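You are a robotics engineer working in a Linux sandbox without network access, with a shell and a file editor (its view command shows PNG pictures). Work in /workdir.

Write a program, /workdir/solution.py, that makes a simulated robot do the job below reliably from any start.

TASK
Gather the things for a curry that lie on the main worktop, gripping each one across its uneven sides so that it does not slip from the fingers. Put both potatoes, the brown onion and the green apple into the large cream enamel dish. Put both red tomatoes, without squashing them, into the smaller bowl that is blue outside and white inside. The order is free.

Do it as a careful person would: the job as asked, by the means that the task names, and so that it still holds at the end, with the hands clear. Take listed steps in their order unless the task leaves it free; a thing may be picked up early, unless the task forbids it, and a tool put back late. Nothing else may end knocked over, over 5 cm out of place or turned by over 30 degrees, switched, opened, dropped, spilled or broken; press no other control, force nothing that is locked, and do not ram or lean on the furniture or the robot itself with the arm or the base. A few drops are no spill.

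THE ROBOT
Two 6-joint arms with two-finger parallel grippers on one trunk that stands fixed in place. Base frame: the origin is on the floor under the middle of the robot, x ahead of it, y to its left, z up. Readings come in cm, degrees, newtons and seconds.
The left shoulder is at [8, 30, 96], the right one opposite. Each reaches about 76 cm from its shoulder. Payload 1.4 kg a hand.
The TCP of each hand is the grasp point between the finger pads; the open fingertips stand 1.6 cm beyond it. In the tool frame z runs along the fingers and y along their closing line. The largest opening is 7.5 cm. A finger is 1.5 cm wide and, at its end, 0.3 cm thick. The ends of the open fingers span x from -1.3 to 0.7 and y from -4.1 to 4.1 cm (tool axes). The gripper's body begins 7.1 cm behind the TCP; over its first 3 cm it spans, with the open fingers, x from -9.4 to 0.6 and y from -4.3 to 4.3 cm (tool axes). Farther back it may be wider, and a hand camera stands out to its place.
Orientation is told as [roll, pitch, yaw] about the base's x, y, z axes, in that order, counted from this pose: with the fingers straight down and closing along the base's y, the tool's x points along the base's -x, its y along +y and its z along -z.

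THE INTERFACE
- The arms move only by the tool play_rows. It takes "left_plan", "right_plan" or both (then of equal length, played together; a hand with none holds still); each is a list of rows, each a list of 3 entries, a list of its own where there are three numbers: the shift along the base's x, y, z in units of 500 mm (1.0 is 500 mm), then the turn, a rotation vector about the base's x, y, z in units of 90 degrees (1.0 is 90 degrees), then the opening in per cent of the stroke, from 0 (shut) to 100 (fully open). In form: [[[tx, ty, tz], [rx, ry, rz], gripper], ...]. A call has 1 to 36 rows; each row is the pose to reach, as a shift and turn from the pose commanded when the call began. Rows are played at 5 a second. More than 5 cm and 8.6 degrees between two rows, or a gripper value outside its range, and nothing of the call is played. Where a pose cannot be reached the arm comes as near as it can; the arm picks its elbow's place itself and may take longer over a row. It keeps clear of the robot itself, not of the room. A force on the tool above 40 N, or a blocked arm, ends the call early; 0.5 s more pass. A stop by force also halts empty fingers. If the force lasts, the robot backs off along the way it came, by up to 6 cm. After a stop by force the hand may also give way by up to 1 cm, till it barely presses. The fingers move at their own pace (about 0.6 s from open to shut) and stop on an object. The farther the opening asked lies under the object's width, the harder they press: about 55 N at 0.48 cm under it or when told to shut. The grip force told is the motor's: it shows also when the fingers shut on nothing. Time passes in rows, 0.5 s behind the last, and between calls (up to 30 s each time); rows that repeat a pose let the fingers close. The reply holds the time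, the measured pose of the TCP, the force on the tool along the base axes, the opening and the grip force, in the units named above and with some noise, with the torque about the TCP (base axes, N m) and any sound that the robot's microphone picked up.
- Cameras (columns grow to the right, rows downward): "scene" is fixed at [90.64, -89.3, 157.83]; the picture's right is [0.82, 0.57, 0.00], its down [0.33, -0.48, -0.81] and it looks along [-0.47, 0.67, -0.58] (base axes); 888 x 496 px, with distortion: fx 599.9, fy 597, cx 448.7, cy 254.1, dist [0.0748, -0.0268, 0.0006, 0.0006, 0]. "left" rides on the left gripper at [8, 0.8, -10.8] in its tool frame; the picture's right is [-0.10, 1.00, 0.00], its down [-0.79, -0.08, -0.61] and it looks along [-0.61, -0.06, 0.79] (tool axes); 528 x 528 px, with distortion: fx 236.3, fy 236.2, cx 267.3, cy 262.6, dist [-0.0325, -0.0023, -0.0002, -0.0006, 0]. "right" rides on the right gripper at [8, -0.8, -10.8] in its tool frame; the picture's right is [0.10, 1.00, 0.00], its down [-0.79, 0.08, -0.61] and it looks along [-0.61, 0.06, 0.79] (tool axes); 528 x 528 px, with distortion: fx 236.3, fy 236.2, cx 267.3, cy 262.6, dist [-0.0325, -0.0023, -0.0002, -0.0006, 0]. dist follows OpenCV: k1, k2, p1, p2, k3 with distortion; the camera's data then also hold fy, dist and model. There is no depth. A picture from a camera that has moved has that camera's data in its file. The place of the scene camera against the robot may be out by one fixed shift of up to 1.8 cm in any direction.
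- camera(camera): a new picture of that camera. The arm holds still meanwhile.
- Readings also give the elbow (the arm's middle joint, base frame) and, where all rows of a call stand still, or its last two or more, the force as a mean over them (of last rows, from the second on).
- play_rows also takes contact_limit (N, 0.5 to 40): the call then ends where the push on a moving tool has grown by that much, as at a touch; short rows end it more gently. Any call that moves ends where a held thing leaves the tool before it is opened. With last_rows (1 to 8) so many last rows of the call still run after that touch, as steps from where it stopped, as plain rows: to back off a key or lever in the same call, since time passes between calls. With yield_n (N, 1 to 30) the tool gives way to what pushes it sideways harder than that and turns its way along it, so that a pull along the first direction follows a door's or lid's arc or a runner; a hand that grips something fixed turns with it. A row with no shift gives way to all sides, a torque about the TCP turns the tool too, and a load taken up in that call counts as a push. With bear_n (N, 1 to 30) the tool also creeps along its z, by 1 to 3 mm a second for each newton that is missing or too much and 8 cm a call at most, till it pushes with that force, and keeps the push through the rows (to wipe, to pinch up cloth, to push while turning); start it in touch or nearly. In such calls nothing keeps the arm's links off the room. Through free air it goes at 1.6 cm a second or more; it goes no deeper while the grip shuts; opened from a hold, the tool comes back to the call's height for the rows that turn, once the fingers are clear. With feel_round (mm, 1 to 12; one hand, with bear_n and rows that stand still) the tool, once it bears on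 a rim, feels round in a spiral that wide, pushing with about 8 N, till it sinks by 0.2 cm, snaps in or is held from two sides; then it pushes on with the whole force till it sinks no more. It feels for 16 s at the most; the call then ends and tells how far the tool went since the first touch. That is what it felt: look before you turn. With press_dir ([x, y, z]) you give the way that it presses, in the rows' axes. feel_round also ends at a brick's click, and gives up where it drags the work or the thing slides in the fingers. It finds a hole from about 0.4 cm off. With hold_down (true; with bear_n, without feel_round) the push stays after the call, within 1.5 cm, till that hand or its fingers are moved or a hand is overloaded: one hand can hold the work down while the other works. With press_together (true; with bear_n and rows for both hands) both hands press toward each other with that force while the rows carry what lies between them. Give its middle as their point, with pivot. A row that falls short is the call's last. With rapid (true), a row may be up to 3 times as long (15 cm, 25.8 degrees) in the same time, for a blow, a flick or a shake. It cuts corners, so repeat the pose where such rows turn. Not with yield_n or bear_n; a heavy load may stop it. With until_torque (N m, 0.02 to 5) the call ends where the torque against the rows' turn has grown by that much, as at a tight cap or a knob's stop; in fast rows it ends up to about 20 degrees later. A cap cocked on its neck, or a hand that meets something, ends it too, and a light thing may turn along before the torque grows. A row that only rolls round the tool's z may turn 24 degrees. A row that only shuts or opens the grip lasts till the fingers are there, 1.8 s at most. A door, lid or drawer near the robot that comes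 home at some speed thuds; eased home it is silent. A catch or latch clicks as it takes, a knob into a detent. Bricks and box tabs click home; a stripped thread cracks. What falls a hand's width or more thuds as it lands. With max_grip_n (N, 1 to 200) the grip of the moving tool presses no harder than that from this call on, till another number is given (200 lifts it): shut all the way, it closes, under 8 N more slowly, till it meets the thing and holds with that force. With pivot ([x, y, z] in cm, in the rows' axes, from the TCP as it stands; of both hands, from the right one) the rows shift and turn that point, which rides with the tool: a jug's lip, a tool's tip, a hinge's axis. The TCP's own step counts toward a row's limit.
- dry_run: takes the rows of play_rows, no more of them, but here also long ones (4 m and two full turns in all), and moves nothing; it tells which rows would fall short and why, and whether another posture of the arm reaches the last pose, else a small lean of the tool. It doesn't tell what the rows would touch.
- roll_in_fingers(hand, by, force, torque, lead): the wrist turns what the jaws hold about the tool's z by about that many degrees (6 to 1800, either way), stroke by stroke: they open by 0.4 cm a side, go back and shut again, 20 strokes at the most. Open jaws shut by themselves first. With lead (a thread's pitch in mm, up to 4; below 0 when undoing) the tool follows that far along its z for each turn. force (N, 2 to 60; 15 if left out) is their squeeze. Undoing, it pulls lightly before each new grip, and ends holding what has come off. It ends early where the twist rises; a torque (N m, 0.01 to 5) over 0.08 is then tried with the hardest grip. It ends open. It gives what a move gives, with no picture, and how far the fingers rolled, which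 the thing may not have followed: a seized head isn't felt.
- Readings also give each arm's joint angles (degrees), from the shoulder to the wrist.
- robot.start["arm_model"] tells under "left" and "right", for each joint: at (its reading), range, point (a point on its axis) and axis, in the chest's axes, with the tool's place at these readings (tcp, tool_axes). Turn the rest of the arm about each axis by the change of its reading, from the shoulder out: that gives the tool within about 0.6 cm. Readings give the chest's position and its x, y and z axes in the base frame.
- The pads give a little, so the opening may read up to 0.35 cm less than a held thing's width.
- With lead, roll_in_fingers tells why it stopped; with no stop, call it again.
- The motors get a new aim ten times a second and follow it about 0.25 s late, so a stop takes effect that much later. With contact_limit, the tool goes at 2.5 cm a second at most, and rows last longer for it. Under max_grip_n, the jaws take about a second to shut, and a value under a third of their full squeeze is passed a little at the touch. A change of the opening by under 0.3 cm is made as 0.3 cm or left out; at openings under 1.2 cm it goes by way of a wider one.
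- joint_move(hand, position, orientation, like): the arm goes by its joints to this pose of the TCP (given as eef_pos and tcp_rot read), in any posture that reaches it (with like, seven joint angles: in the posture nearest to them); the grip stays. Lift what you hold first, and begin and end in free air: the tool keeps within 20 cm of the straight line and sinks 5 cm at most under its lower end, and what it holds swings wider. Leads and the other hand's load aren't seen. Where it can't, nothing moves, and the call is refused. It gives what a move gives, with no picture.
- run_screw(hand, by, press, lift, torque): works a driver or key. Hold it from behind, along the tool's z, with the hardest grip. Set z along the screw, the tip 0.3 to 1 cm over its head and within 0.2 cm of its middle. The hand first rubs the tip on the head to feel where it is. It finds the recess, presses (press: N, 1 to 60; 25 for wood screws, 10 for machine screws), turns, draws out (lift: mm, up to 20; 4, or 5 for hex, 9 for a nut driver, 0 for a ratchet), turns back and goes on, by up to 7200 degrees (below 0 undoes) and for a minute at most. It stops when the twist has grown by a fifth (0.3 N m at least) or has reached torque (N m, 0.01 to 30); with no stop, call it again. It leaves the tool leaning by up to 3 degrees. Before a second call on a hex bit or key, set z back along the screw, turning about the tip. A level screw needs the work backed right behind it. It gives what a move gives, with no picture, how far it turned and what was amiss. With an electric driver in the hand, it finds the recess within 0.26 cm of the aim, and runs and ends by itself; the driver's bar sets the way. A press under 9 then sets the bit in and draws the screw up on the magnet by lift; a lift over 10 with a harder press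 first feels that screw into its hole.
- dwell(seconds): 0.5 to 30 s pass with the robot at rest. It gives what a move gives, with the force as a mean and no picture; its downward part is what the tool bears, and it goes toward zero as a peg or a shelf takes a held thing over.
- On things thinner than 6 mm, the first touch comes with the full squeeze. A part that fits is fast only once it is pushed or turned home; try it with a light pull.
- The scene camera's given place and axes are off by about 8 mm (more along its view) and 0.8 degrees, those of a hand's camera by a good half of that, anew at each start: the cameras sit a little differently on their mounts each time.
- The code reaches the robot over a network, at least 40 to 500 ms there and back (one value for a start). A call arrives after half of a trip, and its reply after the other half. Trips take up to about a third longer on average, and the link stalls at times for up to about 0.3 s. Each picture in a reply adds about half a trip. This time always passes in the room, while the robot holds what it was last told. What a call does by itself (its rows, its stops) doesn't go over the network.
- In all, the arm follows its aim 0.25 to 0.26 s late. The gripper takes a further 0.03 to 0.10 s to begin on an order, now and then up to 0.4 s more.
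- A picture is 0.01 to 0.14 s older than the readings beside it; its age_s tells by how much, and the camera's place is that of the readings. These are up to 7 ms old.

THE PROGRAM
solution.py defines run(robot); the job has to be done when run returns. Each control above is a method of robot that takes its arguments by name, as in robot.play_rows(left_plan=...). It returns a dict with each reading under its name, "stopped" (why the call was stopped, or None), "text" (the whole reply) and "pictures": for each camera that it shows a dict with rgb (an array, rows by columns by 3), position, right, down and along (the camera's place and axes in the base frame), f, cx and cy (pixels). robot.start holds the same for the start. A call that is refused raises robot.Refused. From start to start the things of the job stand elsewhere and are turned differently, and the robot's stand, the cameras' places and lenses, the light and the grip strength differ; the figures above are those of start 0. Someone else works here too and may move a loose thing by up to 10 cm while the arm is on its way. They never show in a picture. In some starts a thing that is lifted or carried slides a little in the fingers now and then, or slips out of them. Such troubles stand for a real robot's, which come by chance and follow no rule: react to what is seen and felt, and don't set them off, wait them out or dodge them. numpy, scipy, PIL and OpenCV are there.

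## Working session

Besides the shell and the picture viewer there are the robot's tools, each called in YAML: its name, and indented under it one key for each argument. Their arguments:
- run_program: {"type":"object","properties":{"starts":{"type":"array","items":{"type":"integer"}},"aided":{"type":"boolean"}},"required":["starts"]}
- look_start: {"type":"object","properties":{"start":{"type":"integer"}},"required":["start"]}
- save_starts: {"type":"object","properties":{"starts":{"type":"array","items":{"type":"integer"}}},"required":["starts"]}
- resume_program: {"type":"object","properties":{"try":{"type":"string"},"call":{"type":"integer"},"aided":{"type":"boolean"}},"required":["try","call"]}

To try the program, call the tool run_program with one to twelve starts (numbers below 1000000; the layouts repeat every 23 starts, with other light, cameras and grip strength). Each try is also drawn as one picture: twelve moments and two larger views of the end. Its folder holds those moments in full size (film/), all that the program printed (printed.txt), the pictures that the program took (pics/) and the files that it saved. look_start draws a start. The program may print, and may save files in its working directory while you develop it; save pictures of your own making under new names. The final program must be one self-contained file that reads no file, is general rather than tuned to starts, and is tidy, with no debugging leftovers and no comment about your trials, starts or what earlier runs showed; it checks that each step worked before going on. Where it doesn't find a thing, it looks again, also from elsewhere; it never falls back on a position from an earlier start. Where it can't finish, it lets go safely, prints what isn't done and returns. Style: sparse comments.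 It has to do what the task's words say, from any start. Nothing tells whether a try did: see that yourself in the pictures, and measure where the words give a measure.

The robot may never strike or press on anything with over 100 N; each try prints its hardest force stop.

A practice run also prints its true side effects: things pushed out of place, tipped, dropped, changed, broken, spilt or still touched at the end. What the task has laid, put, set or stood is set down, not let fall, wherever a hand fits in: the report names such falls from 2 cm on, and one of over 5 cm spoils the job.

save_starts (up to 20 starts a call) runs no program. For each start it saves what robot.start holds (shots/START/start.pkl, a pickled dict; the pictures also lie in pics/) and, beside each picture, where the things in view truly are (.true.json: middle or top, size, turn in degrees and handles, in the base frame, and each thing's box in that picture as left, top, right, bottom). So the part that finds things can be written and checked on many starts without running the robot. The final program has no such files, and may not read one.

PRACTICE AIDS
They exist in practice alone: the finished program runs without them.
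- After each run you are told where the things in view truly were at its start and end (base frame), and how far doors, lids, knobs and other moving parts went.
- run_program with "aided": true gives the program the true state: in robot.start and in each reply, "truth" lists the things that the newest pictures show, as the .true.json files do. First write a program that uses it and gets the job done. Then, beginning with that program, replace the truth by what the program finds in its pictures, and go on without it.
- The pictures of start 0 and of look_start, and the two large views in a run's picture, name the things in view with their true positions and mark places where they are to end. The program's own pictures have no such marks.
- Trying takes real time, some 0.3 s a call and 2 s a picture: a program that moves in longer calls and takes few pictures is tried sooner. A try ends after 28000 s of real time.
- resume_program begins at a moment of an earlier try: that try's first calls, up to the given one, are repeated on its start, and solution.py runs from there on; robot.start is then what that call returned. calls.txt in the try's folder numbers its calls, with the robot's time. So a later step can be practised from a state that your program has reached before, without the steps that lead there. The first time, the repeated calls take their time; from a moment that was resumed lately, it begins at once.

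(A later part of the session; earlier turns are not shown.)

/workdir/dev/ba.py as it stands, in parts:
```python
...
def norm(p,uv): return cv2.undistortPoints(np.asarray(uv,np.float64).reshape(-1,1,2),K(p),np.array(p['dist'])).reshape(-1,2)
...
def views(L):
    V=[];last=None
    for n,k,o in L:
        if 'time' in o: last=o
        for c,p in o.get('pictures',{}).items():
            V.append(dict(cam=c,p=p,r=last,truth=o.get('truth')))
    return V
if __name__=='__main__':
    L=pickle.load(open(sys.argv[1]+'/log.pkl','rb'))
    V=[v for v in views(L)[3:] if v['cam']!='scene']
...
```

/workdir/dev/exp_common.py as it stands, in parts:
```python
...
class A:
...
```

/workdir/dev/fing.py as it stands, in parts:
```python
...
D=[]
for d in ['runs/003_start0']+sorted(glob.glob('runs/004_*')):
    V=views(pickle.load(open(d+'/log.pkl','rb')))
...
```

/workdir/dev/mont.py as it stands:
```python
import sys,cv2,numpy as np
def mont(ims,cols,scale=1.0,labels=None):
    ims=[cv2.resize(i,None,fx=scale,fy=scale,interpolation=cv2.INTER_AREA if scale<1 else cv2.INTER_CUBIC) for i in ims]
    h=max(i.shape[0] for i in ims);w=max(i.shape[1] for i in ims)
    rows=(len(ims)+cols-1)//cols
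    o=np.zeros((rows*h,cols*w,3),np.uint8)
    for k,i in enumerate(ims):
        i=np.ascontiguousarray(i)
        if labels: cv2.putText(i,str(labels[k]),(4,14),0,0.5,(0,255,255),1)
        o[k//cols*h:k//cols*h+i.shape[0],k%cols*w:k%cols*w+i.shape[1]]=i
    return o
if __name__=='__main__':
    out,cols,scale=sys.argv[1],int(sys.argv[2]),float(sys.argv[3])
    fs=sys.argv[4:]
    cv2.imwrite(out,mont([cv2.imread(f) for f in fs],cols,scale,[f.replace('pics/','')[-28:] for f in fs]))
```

View /workdir/pics/m8.png

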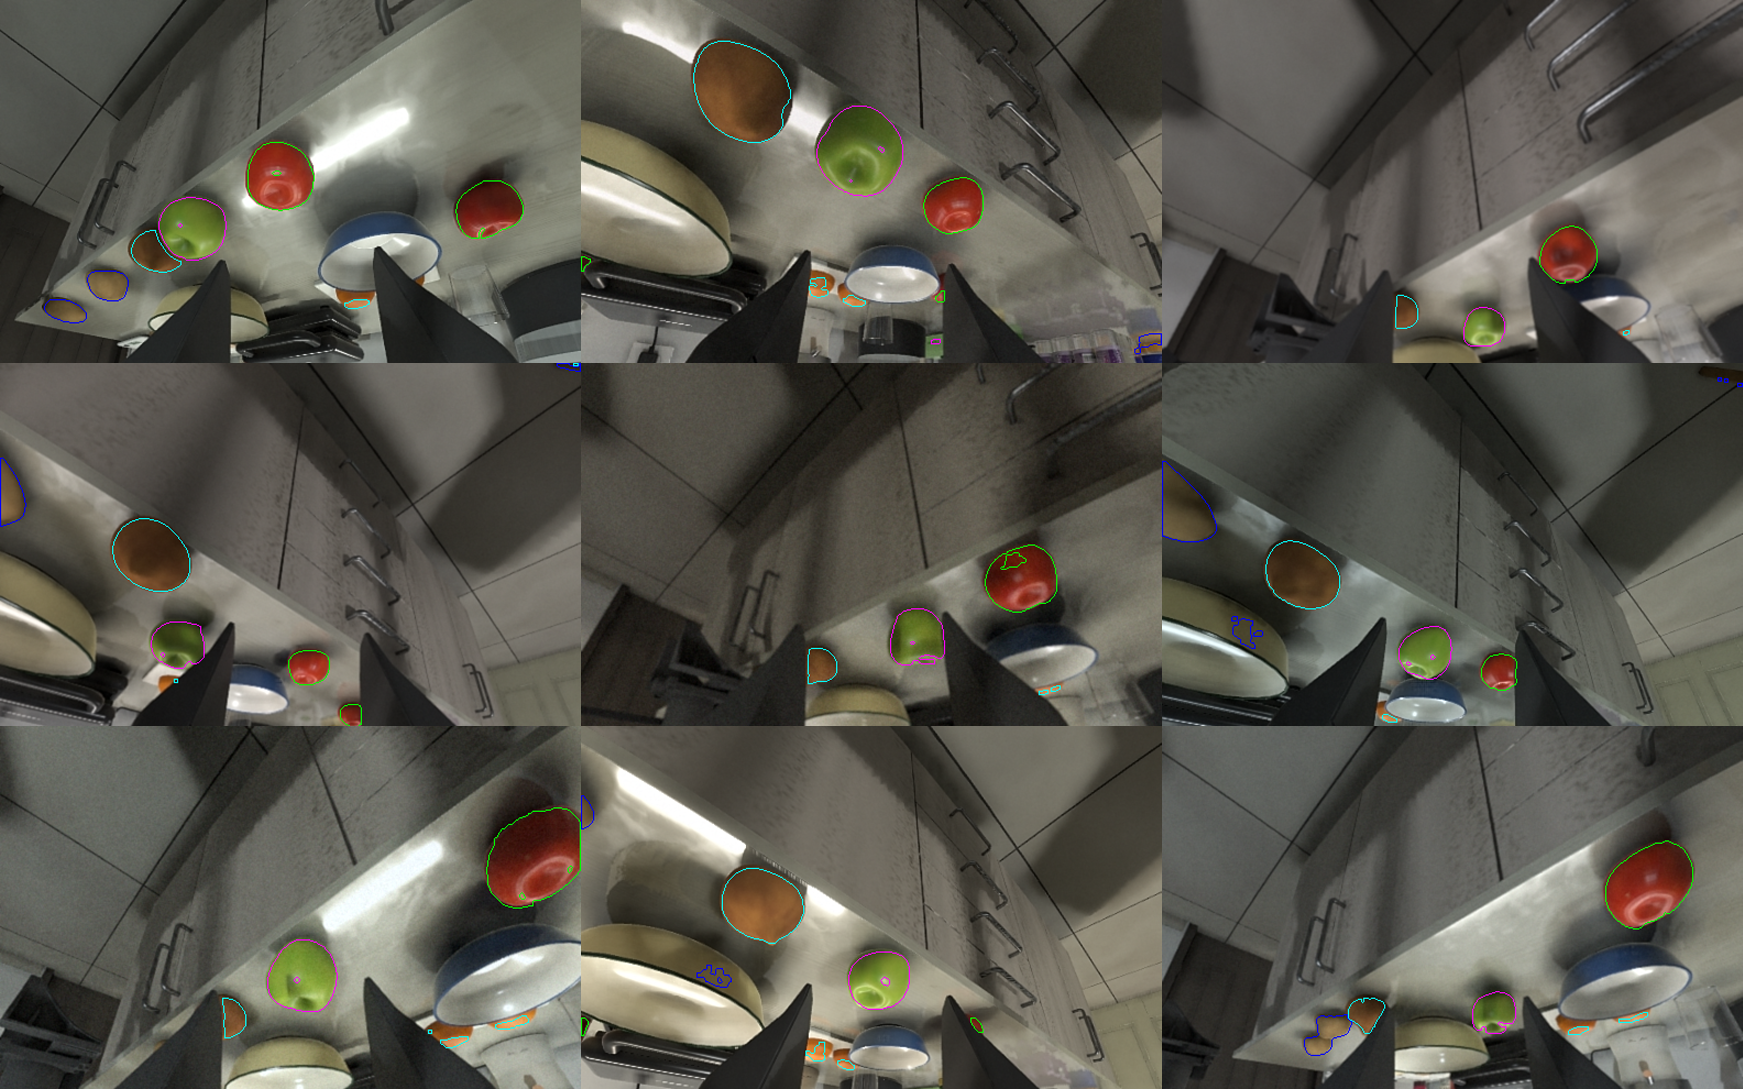

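```bash
cd /workdir; mkdir -p parts; cat > parts/p1.py <<'E'
"""Put the potatoes, onion and apple into the enamel dish and the tomatoes into the blue bowl.

Lengths are in cm and angles in degrees, in the base frame unless said otherwise.
"""
import itertools

import cv2
import numpy as np
from scipy.ndimage import gaussian_filter1d, map_coordinates
from scipy.optimize import least_squares
from scipy.spatial.transform import Rotation

WORKTOP = 90.0
SIDE = {"left": 1.0, "right": -1.0}
DOWN = np.diag([-1.0, 1.0, -1.0])
UP = np.array([0.0, 0.0, 1.0])

UPPER_ARM, FOREARM, WRIST_LINK, ELBOW_ZERO = 26.4, 25.22, 7.39, 13.76
WRIST_IN_TOOL = np.array([-4.37, 0.0, -16.65])


# ---------------------------------------------------------------- geometry

def rot(vector):
    return Rotation.from_rotvec(vector, degrees=True).as_matrix()


def about(axis, angle):
    return rot(np.multiply.outer(angle, np.eye(3)[axis]))


def turn_between(a, b):
    return Rotation.from_matrix(b @ a.T).as_rotvec(degrees=True)


def length(v):
    return np.linalg.norm(v, axis=-1)


def unit(v):
    return v / (length(v)[..., None] + 1e-12)


def arm_base(hand):
    return np.array([6.0, 30.0 * SIDE[hand], 96.0])


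def tool_axes(heading, tilt, roll):
    """Fingers leaning by tilt from straight down toward heading, then rolled about themselves."""
    return about(2, heading) @ about(1, -np.asarray(tilt)) @ about(2, roll) @ DOWN


def joints_for(hand, p, axes):
    """Joint angles for one pose or many, and the distance from shoulder to wrist they need."""
    w = p + axes @ WRIST_IN_TOOL - arm_base(hand)
    swing = np.degrees(np.arctan2(w[..., 1], w[..., 0]))
    local = about(2, -swing) @ axes
    lean = np.arctan2(local[..., 0, 2], -local[..., 2, 2])
    out = length(w[..., :2]) - 2 - WRIST_LINK * np.sin(lean)
    up = w[..., 2] + WRIST_LINK * np.cos(lean)
    span = np.hypot(out, up)
    bend = np.arccos(np.clip((span**2 - UPPER_ARM**2 - FOREARM**2) / (2 * UPPER_ARM * FOREARM), -1, 1))
    shoulder = np.arctan2(out, up) - np.arctan2(FOREARM * np.sin(bend), UPPER_ARM + FOREARM * np.cos(bend))
    elbow = bend + np.radians(ELBOW_ZERO)
    q = [np.radians(swing), shoulder, elbow, np.pi - lean - shoulder - elbow,
         np.arcsin(np.clip(local[..., 1, 2], -1, 1)), np.arctan2(-local[..., 1, 0], local[..., 1, 1])]
    return np.degrees(np.stack(q, -1)), span


def pose_for(hand, q):
    upper, fore, lean = np.radians([q[1], q[1] + q[2] - ELBOW_ZERO, 180 - q[1] - q[2] - q[3]])
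    out = 2 + UPPER_ARM * np.sin(upper) + FOREARM * np.sin(fore) + WRIST_LINK * np.sin(lean)
    up = UPPER_ARM * np.cos(upper) + FOREARM * np.cos(fore) - WRIST_LINK * np.cos(lean)
    swing = about(2, q[0])
    axes = swing @ about(1, -np.degrees(lean)) @ about(0, q[4]) @ about(2, q[5]) @ DOWN
    return arm_base(hand) + swing @ [out, 0, up] - axes @ WRIST_IN_TOOL, axes


def read_pose(reply, hand):
    axes = Rotation.from_euler("xyz", reply[hand + "_tcp_rot"], degrees=True).as_matrix() @ DOWN
    return np.array(reply[hand + "_eef_pos"], float), axes
E
cat > parts/p2.py <<'E'


# ---------------------------------------------------------------- pictures

# Outline of a finger as its camera sees it, in tool axes, with y counted from the pad.
FINGER_OUTLINE = np.array([[-4.38, 0.18, -2.78], [-0.56, -0.03, 1.41], [0.7, 0.03, 1.59], [0.65, 0.23, 1.74],
                           [0.64, 0.75, -1.14], [0.65, 2.39, -5.05], [0.64, 2.57, -6.13]])


def sample(image, uv):
    return map_coordinates(image, [uv[..., 1], uv[..., 0]], order=1, mode="nearest")


def steepest_fall(image, uv, normals, reach):
    """Along each normal, the place where the image falls most, and by how much."""
    line = uv[:, None] + np.arange(-reach, reach + 0.01, 0.2)[:, None] * normals[:, None]
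    step = 1.2 * normals[:, None]
    fall = gaussian_filter1d(sample(image, line - step) - sample(image, line + step), 2, axis=1, mode="nearest")
    return line[np.arange(len(uv)), fall.argmax(1)], fall.max(1)


class View:
    """A picture together with the pose of its camera."""

    def __init__(self, picture):
        self.rgb = np.asarray(picture["rgb"], np.float32)
        self.size = np.array(self.rgb.shape[1::-1])
        self.focal = np.array([picture["f"], picture.get("fy", picture["f"])])
        self.middle = np.array([picture["cx"], picture["cy"]])
        self.dist = np.array(picture.get("dist", np.zeros(5)), float)
        self.origin = np.array(picture["position"], float)
        self.axes = Rotation.from_matrix(np.stack([picture[k] for k in ("right", "down", "along")], 1)).as_matrix()
        self.free = np.ones(self.rgb.shape[:2], np.float32)

    def project(self, points):
        c = (points - self.origin) @ self.axes
        xy = c[..., :2] / np.maximum(c[..., 2:], 0.45 * length(c[..., :2])[..., None] + 1e-6)
        x, y = xy[..., 0], xy[..., 1]
        r2 = x * x + y * y
        k1, k2, p1, p2, k3 = self.dist
        radial = 1 + r2 * (k1 + r2 * (k2 + r2 * k3))
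        bent = [x * radial + 2 * p1 * x * y + p2 * (r2 + 2 * x * x),
                y * radial + 2 * p2 * x * y + p1 * (r2 + 2 * y * y)]
        return np.stack(bent, -1) * self.focal + self.middle

    def rays(self, uv):
        flat = ((uv - self.middle) / self.focal).reshape(-1, 1, 2)
        xy = cv2.undistortPoints(flat, np.eye(3), self.dist).reshape(-1, 2)
        return unit(np.c_[xy, np.ones(len(xy))]) @ self.axes.T

    def tangents(self, uv, normals):
        """Rays through outline points, and the outward normals of the planes that touch there."""
        rays = self.rays(uv)
        return rays, unit(np.cross(rays, self.rays(uv + normals[:, ::-1] * [1, -1])))

    def shows(self, uv):
        return ((uv > 3) & (uv < self.size - 4)).all(-1) & (sample(self.free, uv) > 0.5)

    def hide(self, points):
        hull = cv2.convexHull(self.project(points).round().astype(np.int32))
        cv2.fillConvexPoly(self.free, hull, 0)
        cv2.polylines(self.free, [hull], True, 0, 5)

    def chroma(self):
        logs = np.log(cv2.GaussianBlur(self.rgb, (0, 0), 1.0) + 4)
        return logs[..., 0] - logs[..., 1], logs[..., 1] - logs[..., 2]

    def worktop_colours(self):
        uv = self.project(np.array([[x, y, WORKTOP] for x in range(50, 70) for y in range(-55, 50)], float))
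        colours = np.stack([sample(c, uv[self.shows(uv)]) for c in self.chroma()], 1)
        return colours[length(colours - [0.03, 0.11]) < 0.25]

    def balance(self, worktop_colour):
        """Make the worktop grey, so that colours mean the same in any light."""
        self.rgb = self.rgb * np.exp([-worktop_colour[0], 0, worktop_colour[1]]).astype(np.float32)
        self.red, self.yellow = self.chroma()
        self.hue = np.degrees(np.arctan2(self.yellow, self.red))

    def mask(self, kind):
        red, hue = self.red, self.hue
        if kind == "tomato":
            found = (red > 0.4) & (hue > -10) & (hue < 35)
        elif kind == "apple":
            found = (self.yellow > 0.3) & (hue > 96) & (hue < 120)
        elif kind == "onion":
            found = (red > 0.28) & (red < 0.55) & (hue > 35) & (hue < 60)
        else:
            found = (red > 0.1) & (red < 0.28) & (hue > 40) & (hue < 74)
        return cv2.morphologyEx(found.astype(np.uint8), cv2.MORPH_OPEN, np.ones((5, 5), np.uint8))

    def outlines(self, kind, mask):
        """For each patch of the kind's colour, the sharp parts of its outline and their normals."""
        r, g, b = cv2.split(cv2.GaussianBlur(self.rgb, (0, 0), 0.8))
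        strength = 2 * g - b - r if kind == "apple" else r - g
        for contour in cv2.findContours(mask, cv2.RETR_EXTERNAL, cv2.CHAIN_APPROX_NONE)[0]:
            if len(contour) < 30:
                continue
            uv = contour[:, 0].astype(float)
            for reach in (3.0, 1.6):
                along = unit(gaussian_filter1d(uv, 2 + len(uv) / 150, axis=0, order=1, mode="wrap"))
                normals = along[:, ::-1] * [-1, 1]
                uv, fall = steepest_fall(strength, gaussian_filter1d(uv, 1, axis=0, mode="wrap"), normals, reach)
            good = (fall > 0.4 * sample(strength, uv - 3 * normals)) & self.shows(uv)
            if good.sum() >= 20:
                yield uv[good], normals[good]


def calibrate_mount(views, p, axes, opening):
    """Pose of a hand's camera in tool axes, from the outline of the open fingers; p, axes go with the last view."""
    view = views[-1]
    origin, facing = axes.T @ (view.origin - p), axes.T @ view.axes
    dark = -np.mean([np.log(v.rgb.max(2) + 12) for v in views], 0)
    counts = (10, 3, 1, 5, 10, 3)
    at = np.concatenate([i + (np.arange(n) + 0.5) / n for i, n in enumerate(counts)])

    def fingers(ahead):
        def finger(s):
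            return np.stack([np.interp(s, np.arange(7), c) for c in (FINGER_OUTLINE + [0, opening / 2, 0]).T], 1)
        return np.r_[finger(at + ahead), finger(at - ahead) * [1, -1, 1]]

    points, next_points = fingers(0), fingers(0.01)

    def outline(error):
        view.origin, view.axes = origin + error[:3], rot(error[3:]) @ facing
        uv = view.project(points)
        return uv, unit(view.project(next_points) - uv)[:, ::-1] * [1, -1]

    _, normals = outline(np.zeros(6))
    shifts = np.array(list(itertools.product(np.arange(-2, 2.1, 0.2), repeat=3)))
    uv = view.project(points - shifts[:, None])
    soft = cv2.GaussianBlur(dark, (0, 0), 2)
    contrast = np.minimum(sample(soft, uv - 3 * normals) - sample(soft, uv + 3 * normals), 0.6).mean(1)
    error = np.r_[shifts[contrast.argmax()], 0, 0, 0]
    for reach in (6, 4, 2):
        uv, normals = outline(error)
        edge, fall = steepest_fall(-np.exp(-dark), uv, normals, reach)
        error = least_squares(lambda e: np.r_[((outline(e)[0] - edge) * normals).sum(1) * (fall > 8), e[3:]],
                              error, loss="soft_l1", f_scale=0.5).x
    outline(error)
    return view.origin, view.axes
E
cat > dev/err.py <<'E'
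import sys,pickle,glob; sys.path.insert(0,'dev')
from mont import mont
from ba import views
from scipy.sparse import lil_matrix
exec(open('parts/p1.py').read()+open('parts/p2.py').read())
np.set_printoptions(suppress=True,precision=2,linewidth=170)
KN=['potato','onion','apple','tomato','enamel dish','porridge bowl']
SH=np.array([[3.7,2.65,2.0,2,92],[3,3,2.8,2,92.8],[3.2,3.2,2.9,2,92.8],[2.8,2.8,2.4,1.8,92.4],[10.8,10.8,-.2,2,97.4],[7.2,7.2,-.15,2,95.6]])
def sup(k,s,n,yaw):
    m=n@about(2,yaw)
    if k>3: return s[0]*np.hypot(m[:,0],m[:,1])+s[2]
    return (np.hypot(s[0]*m[:,0],s[1 if k==0 else 0]*m[:,1])**s[3]+abs(s[2]*m[:,2])**s[3])**(1/s[3])
def cam(o,dq):
    p,R=pose_for(o['h'],o['q']+dq); return p+R@o['m'][0],R@o['m'][1]
def resid(o,dq,SH):
    og,C=cam(o,dq);r=[]
    for k,c,yaw,n in o['obs']:
        n=n@C.T;c=np.r_[c[:2],SH[k][4]];d=length(c-og)
        r.append((n@(c-og)+sup(k,SH[k],n,yaw))/np.hypot(d/236*.4,.07 if k<4 else .03))
    return np.concatenate(r) if r else np.zeros(0)
def ring(v,c,r):
    a=np.linspace(0,2*np.pi,60,endpoint=False);uv=v.project(c+r*np.c_[np.cos(a),np.sin(a),0*a])
    return uv,unit(np.roll(uv,-1,0)-np.roll(uv,1,0))[:,::-1]*[-1,1]
O=[];ims=[]
for d in ['runs/003_start0']+sorted(glob.glob('runs/004_*')):
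    L=pickle.load(open(d+'/log.pkl','rb'));V=views(L);T=[t for t in L[0][2]['truth'] if t['name'] in KN]
    for h in SIDE:
        vs=[v for v in V[3:] if v['cam']==h][:10]
        white=np.median(np.concatenate([View(v['p']).worktop_colours() for v in vs[:2]]),0)
        m=calibrate_mount([View(v['p']) for v in vs[:2]],*read_pose(vs[1]['r'],h),7.5); print(d,h,m[0]-[8,.8*SIDE[h],-10.8])
        dq=np.zeros(6)
        for x in vs:
            v=View(x['p']);v.balance(white)
            o=dict(d=d,h=h,m=m,q=joints_for(h,*read_pose(x['r'],h))[0],r={k:a for k,a in x['r'].items() if k!='pictures'})
            v.origin,v.axes=m
            for s in(1,-1): v.hide((np.r_[FINGER_OUTLINE,[[-9,0,-6],[-9,2.6,-7]]]+[0,3.75,0])*[1,s,1])
            cont=[(k,uv,n) for k in range(4) for uv,n in v.outlines(KN[k],v.mask(KN[k]))]
            dq=dq*.5
            for it,reach in enumerate([0,0,8,4,2.5]):
                v.origin,v.axes=cam(o,dq);o['obs']=[]
                for t in T:
                    k=KN.index(t['name']);c=np.r_[t['centre'][:2],SH[k][4]]
                    if k<4:
                        for kk,uv,n in cont:
                            if kk!=k or len(uv)<40: continue
                            r,N=v.tangents(uv,n)
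                            if length(np.cross(unit(r.mean(0)),c-v.origin))>4.5: continue
                            ok=abs(N@(c-v.origin)+sup(k,SH[k],N,t.get('yaw',0)))<(9 if it<2 else .7)
                            if ok.sum()>10: o['obs'].append((k,c,t.get('yaw',0),(N[ok]@v.axes)[::max(1,ok.sum()//20)]))
                    elif reach:
                        uv,n=ring(v,c,SH[k][0]-.2);e,f=steepest_fall(v.rgb[...,0],uv,n,reach);ok=v.shows(uv)&v.shows(e)&(f>20)
                        if ok.sum()>10: o['obs'].append((k,c,0,v.tangents(e[ok],n[ok])[1]@v.axes))
                s=least_squares(lambda z:np.r_[resid(o,z,SH),z/1.5],dq,loss='soft_l1');dq=s.x
            o['dq']=dq;o['cov']=np.linalg.inv(s.jac.T@s.jac);O.append(o)
ns=[len(resid(o,o['dq'],SH))+6 for o in O];J=lil_matrix((sum(ns),30+6*len(O)),dtype=int);J[:,:30]=1;a=0
for i,n in enumerate(ns): J[a:a+n,30+6*i:36+6*i]=1;a+=n
s=least_squares(lambda z:np.concatenate([np.r_[resid(o,z[30+6*i:36+6*i],z[:30].reshape(6,5)),z[30+6*i:36+6*i]/1.5] for i,o in enumerate(O)]),np.r_[SH.ravel(),np.ravel([o['dq'] for o in O])],jac_sparsity=J,loss='soft_l1',max_nfev=15,x_scale='jac')
SH=s.x[:30].reshape(6,5);print(SH)
for i,o in enumerate(O):
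    o['dq']=s.x[30+6*i:36+6*i];o['res']=np.median(abs(resid(o,o['dq'],SH))) if o['obs'] else 9
pickle.dump((O,SH),open('dev/err.pkl','wb'))
for o in O[20:60]:
    print(o['d'][-3:],o['h'][0],o['q'].round().astype(int),'dq',o['dq'].round(1),'tcp',(pose_for(o['h'],o['q']+o['dq'])[0]-pose_for(o['h'],o['q'])[0]).round(1),len(o['obs']),round(o['res'],1))
E
time python3 dev/err.py
```

```text
runs/003_start0 left [-0.81 -0.32  1.02]
runs/003_start0 right [-0.18 -0.33  0.25]
runs/004_start12 left [-0.14 -0.14  0.61]
runs/004_start12 right [ 0.6  -0.61 -0.18]
runs/004_start22 left [-0.41  0.09  0.53]
runs/004_start22 right [ 0.23  0.02 -0.03]
runs/004_start3 left [-0.7   0.21  1.04]
runs/004_start3 right [ 0.13 -0.26  0.08]
runs/004_start4 left [0.86 0.07 0.41]
runs/004_start4 right [ 0.74  0.05 -0.79]
[[ 3.99  2.85  2.12  1.99 91.93]
 [ 3.26  3.    2.49  1.82 92.31]
 [ 3.46  3.2   3.13  1.9  93.1 ]
 [ 3.06  2.8   2.5   1.81 92.4 ]
 [10.84 10.8  -0.17  2.   97.56]
 [ 7.04  7.2  -0.02  2.   95.5 ]]
t12 l [ 0 -1 73 80  0  0] dq [ 0.7  1.3 -0.9  2.4 -0.8 -0.8] tcp [-0.4  0.2 -0.4] 6 0.6
t12 l [-30   2  70  80   0   1] dq [ 0.7  0.6  0.3  1.8 -0.2 -1.1] tcp [-0.3  0.7 -0.7] 5 0.7
t12 l [-15   3  70  80   0   0] dq [-0.   0.7 -0.3  2.2  0.  -0.3] tcp [-0.6  0.2 -0.4] 7 0.5
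t12 l [-15  10  80  77   0   0] dq [ 0.   1.4 -1.6  3.1 -0.1 -0.3] tcp [-0.6  0.2 -0. ] 5 0.6
t12 l [-35  21  67  68   0   0] dq [ 0.5  1.8 -2.2  3.5  0.1 -0.8] tcp [-0.3  0.7 -0.5] 5 0.6
t12 l [-25  10  83  45   0   0] dq [ 0.4  1.6 -1.4  2.7 -0.4 -0.8] tcp [-0.2  0.4 -0.9] 8 0.7
t12 l [-24  16  69  66   1 -36] dq [ 0.4  1.4 -1.1  2.4 -0.3 -0.9] tcp [-0.3  0.4 -0.7] 5 0.5
t12 l [-16  27  58  61   3 -65] dq [ 0.3  2.7 -3.8  4.1 -0.3 -0.7] tcp [-0.1  0.3 -0.7] 5 0.4
t12 l [-27  20  66  67  -1  22] dq [ 0.8  1.7 -1.6  2.9 -0.4 -1.2] tcp [-0.2  0.7 -0.6] 6 0.6
t12 l [-15   3  69  81   0   0] dq [ 0.   0.6  0.1  1.9 -0.1 -0.4] tcp [-0.6  0.2 -0.5] 7 0.5
t12 r [ 0 -1 74 80  0  0] dq [ 1.4  1.3 -0.9  1.8 -2.   1.7] tcp [-0.2 -0.  -0.4] 8 0.6
t12 r [30  2 70 80  0  0] dq [ 0.9  1.7 -1.7  2.4 -2.6  2.2] tcp [ 0.  -0.5 -0.3] 6 0.4
t12 r [16  3 69 81  0  0] dq [ 1.5  1.3 -1.1  1.9 -2.5  1.8] tcp [-0.2 -0.1 -0.3] 7 0.5
t12 r [15 10 81 77  0  0] dq [ 1.5  1.2 -0.7  1.2 -2.5  1.4] tcp [-0.1 -0.  -0.3] 5 0.6
t12 r [34 21 67 67  0  0] dq [ 0.6  2.6 -3.8  4.1 -2.7  2.4] tcp [ 0.1 -0.5 -0.2] 6 0.7
t12 r [26 11 82 46  0  0] dq [ 1.   1.9 -2.   2.6 -2.5  2.5] tcp [-0.  -0.2 -0.6] 7 0.5
t12 r [24 16 70 65 -1 36] dq [ 1.1  1.8 -2.3  2.7 -2.4  2.2] tcp [-0.  -0.1 -0.2] 7 0.5
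t12 r [16 28 58 61 -3 65] dq [ 1.1  2.8 -4.3  3.8 -2.1  2.3] tcp [ 0.1  0.3 -0.2] 6 0.6
t12 r [ 27  20  65  67   1 -22] dq [ 0.5  2.  -2.2  2.5 -2.4  2.6] tcp [ 0.1 -0.5 -0.6] 7 0.6
t12 r [15  3 70 80  0 -1] dq [ 1.4  1.2 -0.9  1.8 -2.4  1.8] tcp [-0.2 -0.1 -0.4] 7 0.6
t22 l [ 1 -1 73 80  0  0] dq [ 1.4  0.5 -0.1  1.  -1.5  1.6] tcp [-0.3  0.1 -0.3] 6 0.7
t22 l [-30   2  70  80   0   0] dq [ 1.2  0.1 -0.   1.4 -0.9  1.9] tcp [-0.3  0.5 -0.2] 5 0.6
t22 l [-16   3  69  81   0   0] dq [ 0.7 -0.6  1.   0.6 -0.7  2.2] tcp [-0.5  0.2 -0.3] 8 0.7
t22 l [-15  10  81  77   0   0] dq [ 0.4 -0.3  0.3  1.3 -0.5  2.9] tcp [-0.7  0.   0. ] 5 0.7
t22 l [-35  21  67  68   0   0] dq [ 1.1  0.1  0.3  1.  -0.7  1.8] tcp [-0.1  0.6 -0.4] 5 0.6
t22 l [-25  11  83  45   0   0] dq [ 0.7  0.4 -0.4  1.7 -0.9  2.1] tcp [-0.4  0.3 -0.4] 8 0.6
t22 l [-24  16  70  65   1 -36] dq [ 0.8  0.5 -0.3  1.3 -1.   2.1] tcp [-0.4  0.3 -0.4] 5 0.7
t22 l [-16  27  60  60   3 -65] dq [ 0.6  0.8 -0.7  1.5 -1.2  2.4] tcp [-0.3  0.2 -0.6] 5 0.5
t22 l [-26  20  64  67  -1  22] dq [ 1.   0.5 -0.4  1.6 -0.5  2.1] tcp [-0.1  0.6 -0.2] 7 0.7
t22 l [-16   3  69  81   0   1] dq [ 0.8 -0.4  0.8  0.8 -0.9  2.1] tcp [-0.5  0.2 -0.3] 8 0.7
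t22 r [ 0 -1 72 81  0  0] dq [-0.4  1.3 -1.2  2.3  1.7  1.5] tcp [-0.4  0.2 -0.3] 7 0.4
t22 r [30  3 70 80  0  0] dq [-1.   1.  -0.6  2.1  1.3  2.1] tcp [-0.3 -0.5 -0.5] 5 0.4
t22 r [16  3 69 80  0  0] dq [-0.5  1.  -0.9  2.3  1.4  1.9] tcp [-0.5 -0.1 -0.3] 7 0.6
t22 r [15 10 81 77  0  0] dq [ -1.3   6.7 -11.   10.1   2.1   2.2] tcp [ 0.1 -0.3  1.2] 6 1.0
t22 r [35 21 67 68  0  0] dq [-0.6  1.4 -1.5  2.8  0.7  1.5] tcp [-0.3 -0.6 -0.4] 6 0.5
t22 r [26 10 83 45 -1  0] dq [-0.8  1.5 -1.4  2.7  1.7  2.4] tcp [-0.2 -0.4 -0.7] 7 0.6
t22 r [24 16 71 65 -1 36] dq [-0.7  1.2 -1.2  2.4  1.5  2.2] tcp [-0.2 -0.3 -0.5] 6 0.5
t22 r [16 28 57 62 -3 65] dq [-0.5  1.8 -2.3  2.9  1.6  1.9] tcp [-0.1 -0.  -0.7] 6 0.6
t22 r [ 27  20  66  66   1 -22] dq [-1.2  1.5 -1.7  2.9  1.5  2.6] tcp [-0.1 -0.8 -0.5] 7 0.5
t22 r [16  2 70 80  0 -1] dq [-0.5  1.  -1.   2.4  1.5  1.8] tcp [-0.5 -0.1 -0.3] 8 0.6
real	0m46.508s
user	0m51.410s
sys	0m0.770s
```

```bash
cd /workdir; cat > dev/err2.py <<'E'
import pickle
exec(open('parts/p1.py').read())
np.set_printoptions(suppress=True,precision=2,linewidth=190)
O,SH=pickle.load(open('dev/err.pkl','rb'))
def tw(h,q,dq):
    p,R=pose_for(h,q);p2,R2=pose_for(h,q+dq);Z=about(2,-q[0]);return np.r_[Z@(p2-p),Z@turn_between(R,R2)]
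for g in range(10):
    G=[o for o in O[10*g:10*g+10]];h=G[0]['h']
    E=np.array([tw(h,o['q'],o['dq']) for o in G]);ok=np.array([o['res']<.95 for o in G])
    J=np.array([np.stack([tw(h,o['q'],e*.01)*100 for e in np.eye(6)],1) for o in G])
    W=np.array([.15,.15,.15,.4,.4,.4])
    def fit(A,pr):
        a=(A/W[:,None])[ok].reshape(-1,A.shape[2]);x=np.linalg.solve(a.T@a+np.diag(1/np.array(pr)**2),a.T@(E/W)[ok].ravel());return x,(E-A@x)[ok].std(0)
    x,r=fit(J,[2]*6)
    Jt=np.array([np.r_[np.zeros((3,3)),about(2,-o['q'][0])@pose_for(h,o['q'])[1]] for o in G])
    x2,r2=fit(np.concatenate([J,Jt],2),[1]*6+[2]*3)
    print(G[0]['d'][-3:],h[0],'mean',E[ok].mean(0),'sd',E[ok].std(0),'| joint',x,r)
    if g in(1,6):
        for o,e in zip(G,E): print('     ',o['q'].round(),e)
E
python3 dev/err2.py
```

```text
rt0 l mean [-0.04  0.11 -0.3  -1.54  0.59  0.49] sd [0.18 0.11 0.13 0.17 0.17 0.48] | joint [ 0.79  0.32  0.07  0.24 -1.46  0.49] [0.18 0.13 0.11 0.17 0.17 0.4 ]
rt0 r mean [-0.05  0.4   0.    0.7  -1.36 -4.35] sd [0.2  0.17 0.74 1.84 0.81 0.63] | joint [ 0.89 -0.52  0.8  -0.95 -1.96 -5.07] [0.31 0.18 0.74 1.23 0.92 0.5 ]
      [ 1. -2. 73. 81. -0. -1.] [-0.19  0.19  0.35  0.06 -2.02 -4.49]
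      [30.  3. 70. 81. -0.  0.] [ 0.07  0.67  0.25 -0.44 -1.73 -4.58]
      [-24.   3.  69.  80.  -0.  -0.] [ 1.19  1.89  1.69 -3.41  1.83 -6.26]
      [-0. 18. 65. 77. -0. -0.] [-0.13  0.24  0.36 -0.56 -1.75 -4.77]
      [30. 26. 55. 71.  1.  0.] [ 0.1   0.56  0.11 -0.48 -1.56 -4.51]
      [ 0. 28. 56. 58. -0.  0.] [-0.36  0.44  0.57  0.99 -1.53 -4.79]
      [20. 34. 52. 39.  0. -0.] [-51.66  -6.83  20.67 -12.21  -8.41 -21.64]
      [ 6. 23. 60. 68. -3. 55.] [ 0.31  0.44  0.04  0.51  0.12 -2.36]
      [ -6.  23.  58.  71.   2. -55.] [ 0.04  0.29  0.49 -0.45 -0.05 -2.59]
      [25. 29. 58. 48. -4. 85.] [ 0.22  0.3  -1.61  4.65  0.4  -2.97]
t12 l mean [-0.49  0.23 -0.55  0.11  2.81 -0.38] sd [0.15 0.17 0.22 0.19 0.21 0.1 ] | joint [ 0.4   1.26 -1.09  2.59 -0.28 -0.75] [0.13 0.16 0.13 0.18 0.21 0.11]
t12 r mean [-0.12 -0.15 -0.35 -3.13  2.29  1.88] sd [0.13 0.25 0.16 0.29 0.32 0.25] | joint [ 0.99  1.6  -1.69  2.25 -2.3   2.25] [0.09 0.26 0.16 0.25 0.32 0.19]
t22 l mean [-0.47  0.15 -0.31 -1.74  1.4   2.33] sd [0.11 0.17 0.17 0.35 0.21 0.35] | joint [ 0.81  0.19  0.03  1.21 -0.84  2.15] [0.12 0.18 0.07 0.23 0.21 0.19]
t22 r mean [-0.41 -0.17 -0.48  0.33  2.5   1.73] sd [0.14 0.24 0.14 0.28 0.15 0.31] | joint [-0.7   1.17 -1.11  2.38  1.5   1.97] [0.08 0.21 0.06 0.25 0.16 0.29]
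rt3 l mean [-0.12  0.39 -0.55  1.98  2.68 -1.5 ] sd [0.09 0.27 0.13 0.18 0.16 0.24] | joint [-0.13  1.91 -1.75  2.41  1.13 -2.15] [0.06 0.26 0.13 0.17 0.17 0.15]
      [ 0. -1. 74. 80. -0. -0.] [-0.12  0.13 -0.41  1.92  2.88 -1.57]
      [-30.   2.  70.  80.   0.   1.] [-0.19  0.74 -0.48  2.17  2.7  -1.23]
      [-16.   3.  69.  81.   0.   0.] [-0.17  0.28 -0.53  2.06  2.53 -1.66]
      [-15.  10.  81.  77.   0.  -0.] [-0.16  0.4  -0.43  1.75  2.46 -1.93]
      [-35.  21.  67.  68.   0.   0.] [-0.2   0.82 -0.47  1.95  2.65 -1.51]
      [-25.  11.  82.  45.  -0.  -0.] [-0.04  0.37 -0.84  2.3   2.92 -1.01]
      [-24.  16.  70.  65.   1. -36.] [-0.02  0.32 -0.4   1.79  2.73 -1.6 ]
      [-15.  27.  59.  61.   3. -66.] [ 0.09 -0.12 -0.68  1.73  2.64 -1.58]
      [-27.  20.  66.  67.  -1.  22.] [-0.15  0.7  -0.66  2.11  2.85 -1.33]
      [-15.   3.  69.  81.  -0.   1.] [-0.2   0.26 -0.57  2.03  2.43 -1.53]
rt3 r mean [-0.02  0.47  0.4  -0.06 -1.79 -0.07] sd [0.09 0.15 0.1  0.21 0.17 0.21] | joint [ 0.8  -1.43  1.26 -1.5  -0.41 -0.77] [0.07 0.15 0.16 0.22 0.17 0.21]
rt4 l mean [-0.32 -0.52  0.97 -0.2  -4.94  2.27] sd [0.16 0.4  0.26 0.41 0.15 0.16] | joint [-1.12 -4.62  4.58 -4.56  1.4   3.13] [0.09 0.33 0.4  0.06 0.12 0.12]
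rt4 r mean [-0.23  0.26  0.5   1.38 -2.41 -2.79] sd [0.14 0.17 0.14 0.39 0.23 0.27] | joint [ 0.11 -2.45  2.34 -2.19 -0.11 -3.22] [0.1  0.17 0.19 0.18 0.2  0.16]
```

```bash
cd /workdir; cat > dev/ov.py <<'E'
import sys,pickle,glob; sys.path.insert(0,'dev')
from mont import mont
from ba import views
exec(open('parts/p1.py').read()+open('parts/p2.py').read())
O,SH=pickle.load(open('dev/err.pkl','rb'))
PR={'enamel dish':[(5.5,0),(8.3,1.8),(10,4.3),(10.85,7.55)],'porridge bowl':[(3.2,0),(5,1.4),(6.4,3.4),(7.2,5.55)]}
ims=[]
def crop(v,pts,lines,S=560):
    uv=v.project(pts);c=(uv.min(0)+uv.max(0))/2;r=(uv.max(0)-uv.min(0)).max()*.58;k=S/2/r
    M=np.array([[k,0,S/2-k*c[0]],[0,k,S*.4-k*c[1]]]);im=cv2.warpAffine((255*(v.rgb[...,::-1]/255)**.8).astype(np.uint8),M,(S,int(S*.8)),flags=cv2.INTER_CUBIC)
    for P in lines:
        for q in v.project(P): cv2.circle(im,tuple((M@np.r_[q,1]).round().astype(int)),1,(0,0,255),-1)
    ims.append(im)
for d,h,k,nm in [('runs/004_start3','right',5,'enamel dish'),('runs/004_start22','right',7,'enamel dish'),('runs/004_start3','left',4,'enamel dish'),('runs/004_start3','left',5,'porridge bowl'),('runs/004_start3','left',7,'porridge bowl'),('runs/004_start4','left',4,'porridge bowl')]:
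    L=pickle.load(open(d+'/log.pkl','rb'));x=[v for v in views(L)[3:] if v['cam']==h][k];o=[o for o in O if o['d']==d and o['h']==h][k]
    v=View(x['p']);p,R=pose_for(h,o['q']+o['dq']);v.origin,v.axes=p+R@o['m'][0],R@o['m'][1]
    c=[t['centre'] for t in L[0][2]['truth'] if t['name']==nm][0];a=np.linspace(0,6.28,50)
    ls=[np.c_[c[0]+r*np.cos(a),c[1]+r*np.sin(a),90+z+0*a] for r,z in PR[nm]];crop(v,np.concatenate(ls),ls)
for s,h in [(19,'right'),(17,'right'),(4,'left')]:
    r=pickle.load(open(f'shots/{s}/start.pkl','rb'));v=View(r['pictures']['scene']);p,R=read_pose(r,h)
    F=np.array([[.7,0,1.6],[.65,.75,-1.1],[.65,2.5,-5.1],[.65,2.5,-6.9],[-4,2.5,-6.9],[-9,1,-6.9],[-9,0,-5.8],[-4.4,0,-2.8],[-.5,0,1.5]])+[0,3.75,0]
    poly=lambda F:np.concatenate([np.linspace(a,b,6) for a,b in zip(F[:-1],F[1:])])
    P=np.r_[poly(F),poly(F*[1,-1,1]),poly(np.array([[8,.8*SIDE[h],-10.8],[8.8,.9*SIDE[h],-11.8],[-4.4,0,-12]]))]@R.T+p
    crop(v,P,[P])
cv2.imwrite('pics/m8.png',mont(ims,3))
E
python3 dev/ov.py
```

```text
(no output)
```

View /workdir/pics/m8.png

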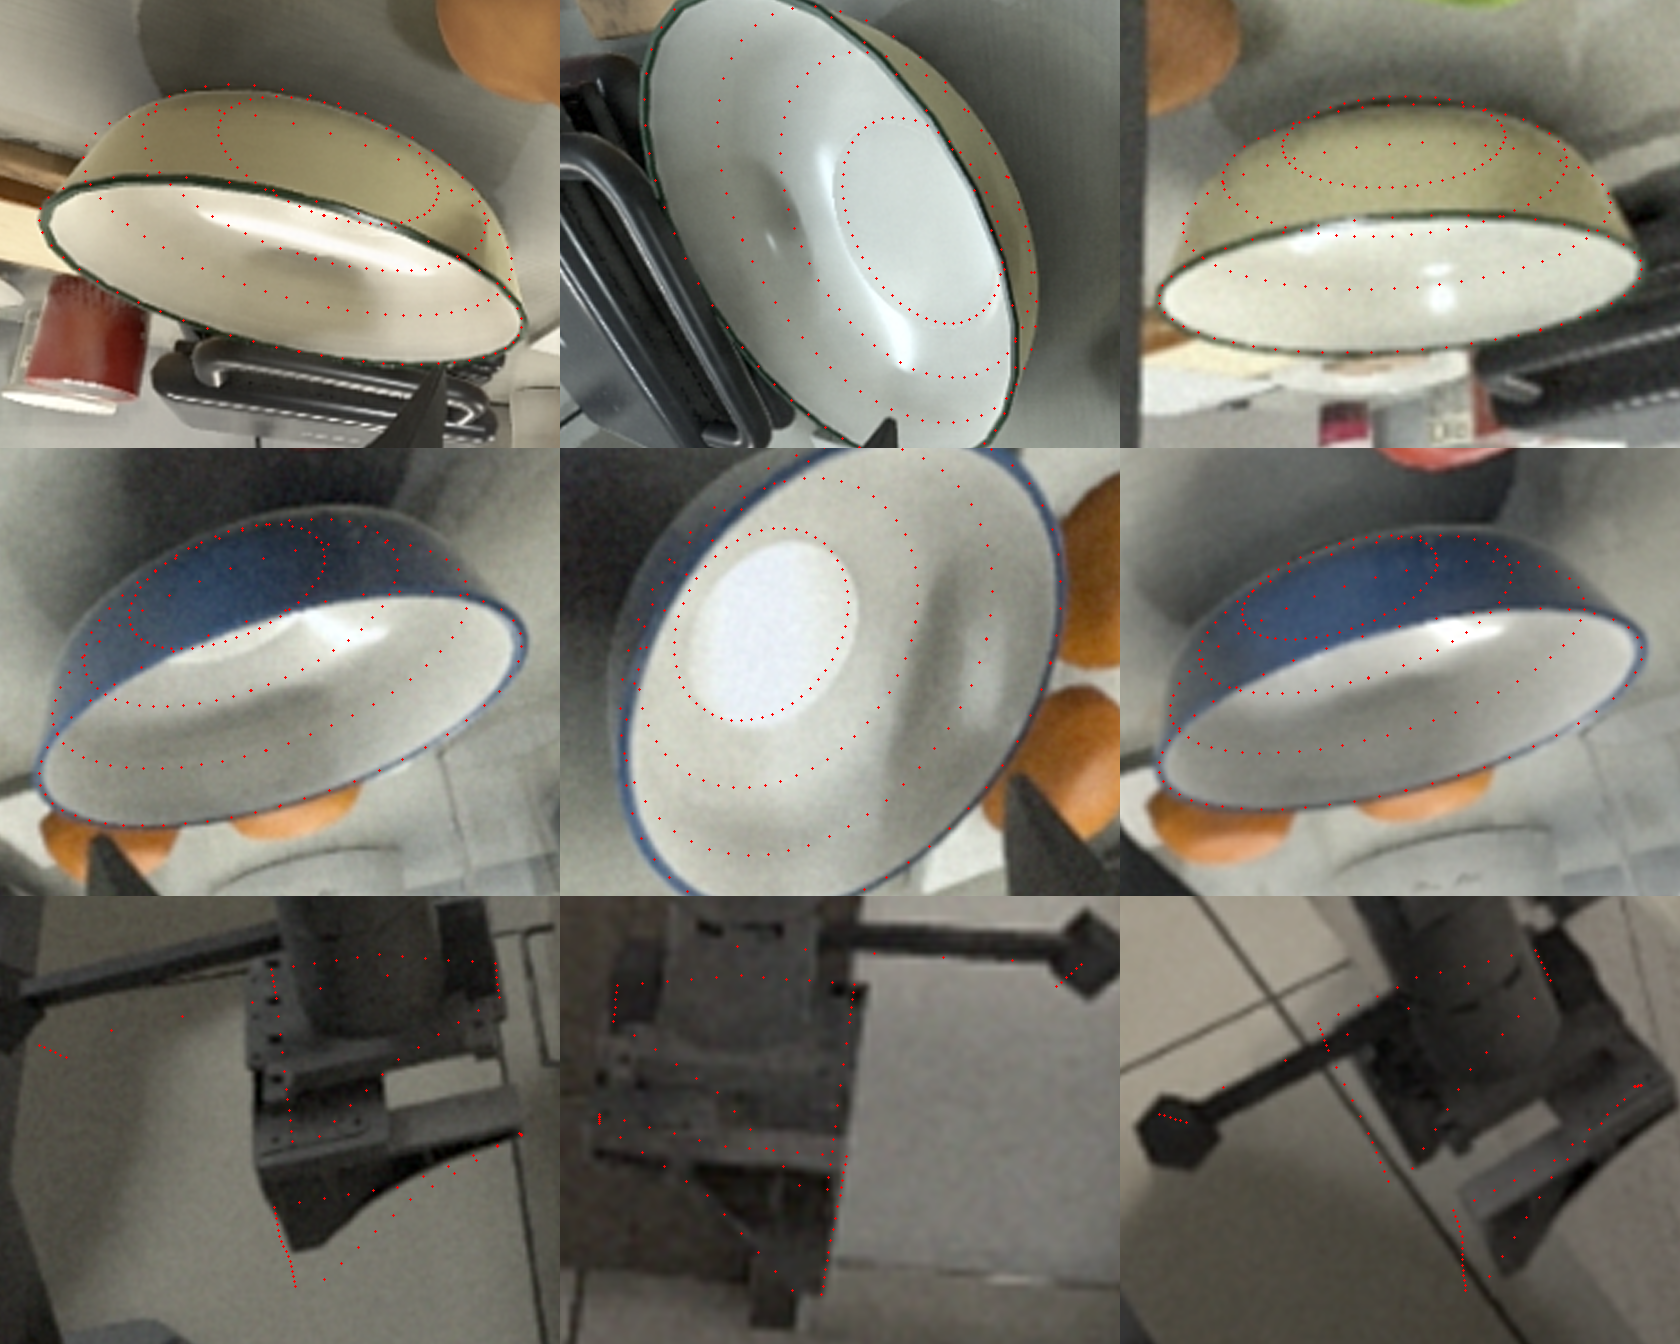

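```bash
cd /workdir; cat > dev/fric.py <<'E'
import pickle,glob
exec(open('parts/p1.py').read())
np.set_printoptions(suppress=True,precision=2,linewidth=190)
for d in sorted(glob.glob('runs/004_*')):
    L=pickle.load(open(d+'/log.pkl','rb'))
    for h in SIDE:
        p,R=read_pose(L[0][2],h);qp=joints_for(h,p,R)[0];E=[];S=[]
        for n,k,o in L:
            if h+'_plan' in k:
                r=k[h+'_plan'][-1];p=p+np.array(r[0])*50;R=rot(np.array(r[1])*90)@R
                j=np.array(o[h+'_joint angles'])[[0,1,3,4,5,6]];q=joints_for(h,*read_pose(o,h))[0]
                E.append(joints_for(h,p,R)[0]-q);S.append(q-qp);qp=q
                if d.endswith('t3') and h=='right': print(S[-1].round(1),E[-1],j-q)
        E=np.array(E);S=np.array(S);out=[]
        for j in range(6):
            ok=abs(S[:,j])>2;A=np.c_[np.sign(S[ok,j]),np.ones(ok.sum())];x=np.linalg.lstsq(A,E[ok,j],rcond=None)[0];out.append([*x,(E[ok,j]-A@x).std()])
        print(d[-3:],h[0],*np.array(out).T)
E
python3 dev/fric.py
```

```text
t12 l [0.06 0.57 0.2  0.19 0.24 0.22] [-0.01 -0.05 -0.17  0.07 -0.04  0.02] [0.1  0.13 0.21 0.12 0.   0.07]
t12 r [0.24 0.53 0.52 0.31 0.17 0.34] [ 0.    0.01 -0.14  0.01  0.17 -0.01] [0.12 0.26 0.3  0.29 0.   0.13]
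t22 l [0.32 0.66 0.58 0.02 0.16 0.46] [-0.14  0.13 -0.21  0.06 -0.07  0.06] [0.16 0.27 0.59 0.37 0.   0.15]
t22 r [0.24 0.32 0.13 0.54 0.23 0.31] [-0.28 -0.2   0.33 -0.21  0.05  0.12] [0.23 0.43 0.65 0.41 0.   0.26]
rt3 l [0.21 0.57 0.4  0.25 0.19 0.41] [ 0.02  0.21 -0.5   0.17  0.    0.12] [0.21 0.14 0.26 0.21 0.   0.13]
[ -0.1   1.  -25.7  24.5   0.   -0. ] [ 0.06  0.25 -0.4   0.34 -0.    0.04] [-0.06  0.08 -0.08  0.   90.8  -0.44]
[  0.2  -9.1 -19.6   2.5   0.2  -0.1] [-0.01 -0.84  0.33  0.02  0.21 -0.07] [-0.07  0.07 -0.07  0.   90.44 -0.31]
[29.9  2.5 -3.3 -0.1  0.5 -0.3] [ 0.3  -0.03  0.03 -0.3  -0.14 -0.17] [ 0.02  0.05 -0.13 -0.03 89.48  0.26]
[-14.7   0.3  -0.2  -0.4  -0.2  -0. ] [ 0.06  0.25  0.09 -0.14 -0.17 -0.04] [ 0.02  0.05 -0.03 -0.02 89.99  0.36]
[-0.3  7.2 11.4 -3.4 -0.1  0.2] [ 0.09  0.67  0.03 -0.2  -0.06 -0.08] [-0.06  0.05 -0.06  0.01 90.19 -0.14]
[ 19.7  10.8 -12.9  -9.8   0.4   0.1] [ 0.33  1.36 -2.21  0.54 -0.4  -0.11] [ 0.03  0.05 -0.08  0.03 89.35 -0.22]
[ -9.   -9.7  14.  -21.9  -0.9  -0.3] [-0.18 -0.3  -0.43  0.22 -0.11  0.04] [ 0.01  0.1  -0.18  0.08 91.1   0.42]
[ -1.4   5.2 -13.   20.8  -1.1  36.3] [-0.31  0.53 -0.4   0.25 -0.2   0.35] [ -0.     0.07  -0.05   0.03  93.16 -71.93]
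[ -8.6  11.6 -11.2  -4.   -1.5  29.1] [-0.31  0.48 -0.04 -0.81 -0.31  0.49] [   0.02    0.03    0.05   -0.12   96.21 -130.19]
[ 10.5  -7.2   7.    5.4   4.4 -86.6] [ 0.52 -1.04  0.46  0.26 -0.09 -0.37] [ 0.   -0.04 -0.03 -0.04 87.44 43.01]
[-10.3 -18.    4.3  13.5  -1.2  20.6] [-0.44 -0.28 -0.03  0.48  0.    0.57] [-0.   -0.02 -0.04 -0.05 89.96  1.69]
[-0.  -0.   0.1  0.2  0.1  0.3] [-0.4  -0.24 -0.11  0.32 -0.06  0.27] [ 0.03  0.02 -0.12  0.09 89.91  1.29]
[-0.3 -0.  -0.   0.1  0.1  0.2] [-0.11 -0.2  -0.1   0.27 -0.14  0.11] [ 0.02  0.07 -0.11  0.04 89.62  0.83]
rt3 r [ 0.3   0.61  0.23  0.16 -0.04  0.42] [ 0.08 -0.01 -0.22  0.11 -0.04  0.05] [0.15 0.4  0.67 0.35 0.   0.08]
rt4 l [0.18 0.52 0.49 0.28 0.12 0.34] [-0.02 -0.08  0.   -0.11 -0.12  0.04] [0.14 0.23 0.24 0.11 0.   0.03]
rt4 r [0.23 0.6  0.38 0.18 0.13 0.31] [-0.05  0.06 -0.29  0.13  0.13 -0.03] [0.14 0.32 0.5  0.2  0.   0.08]
```

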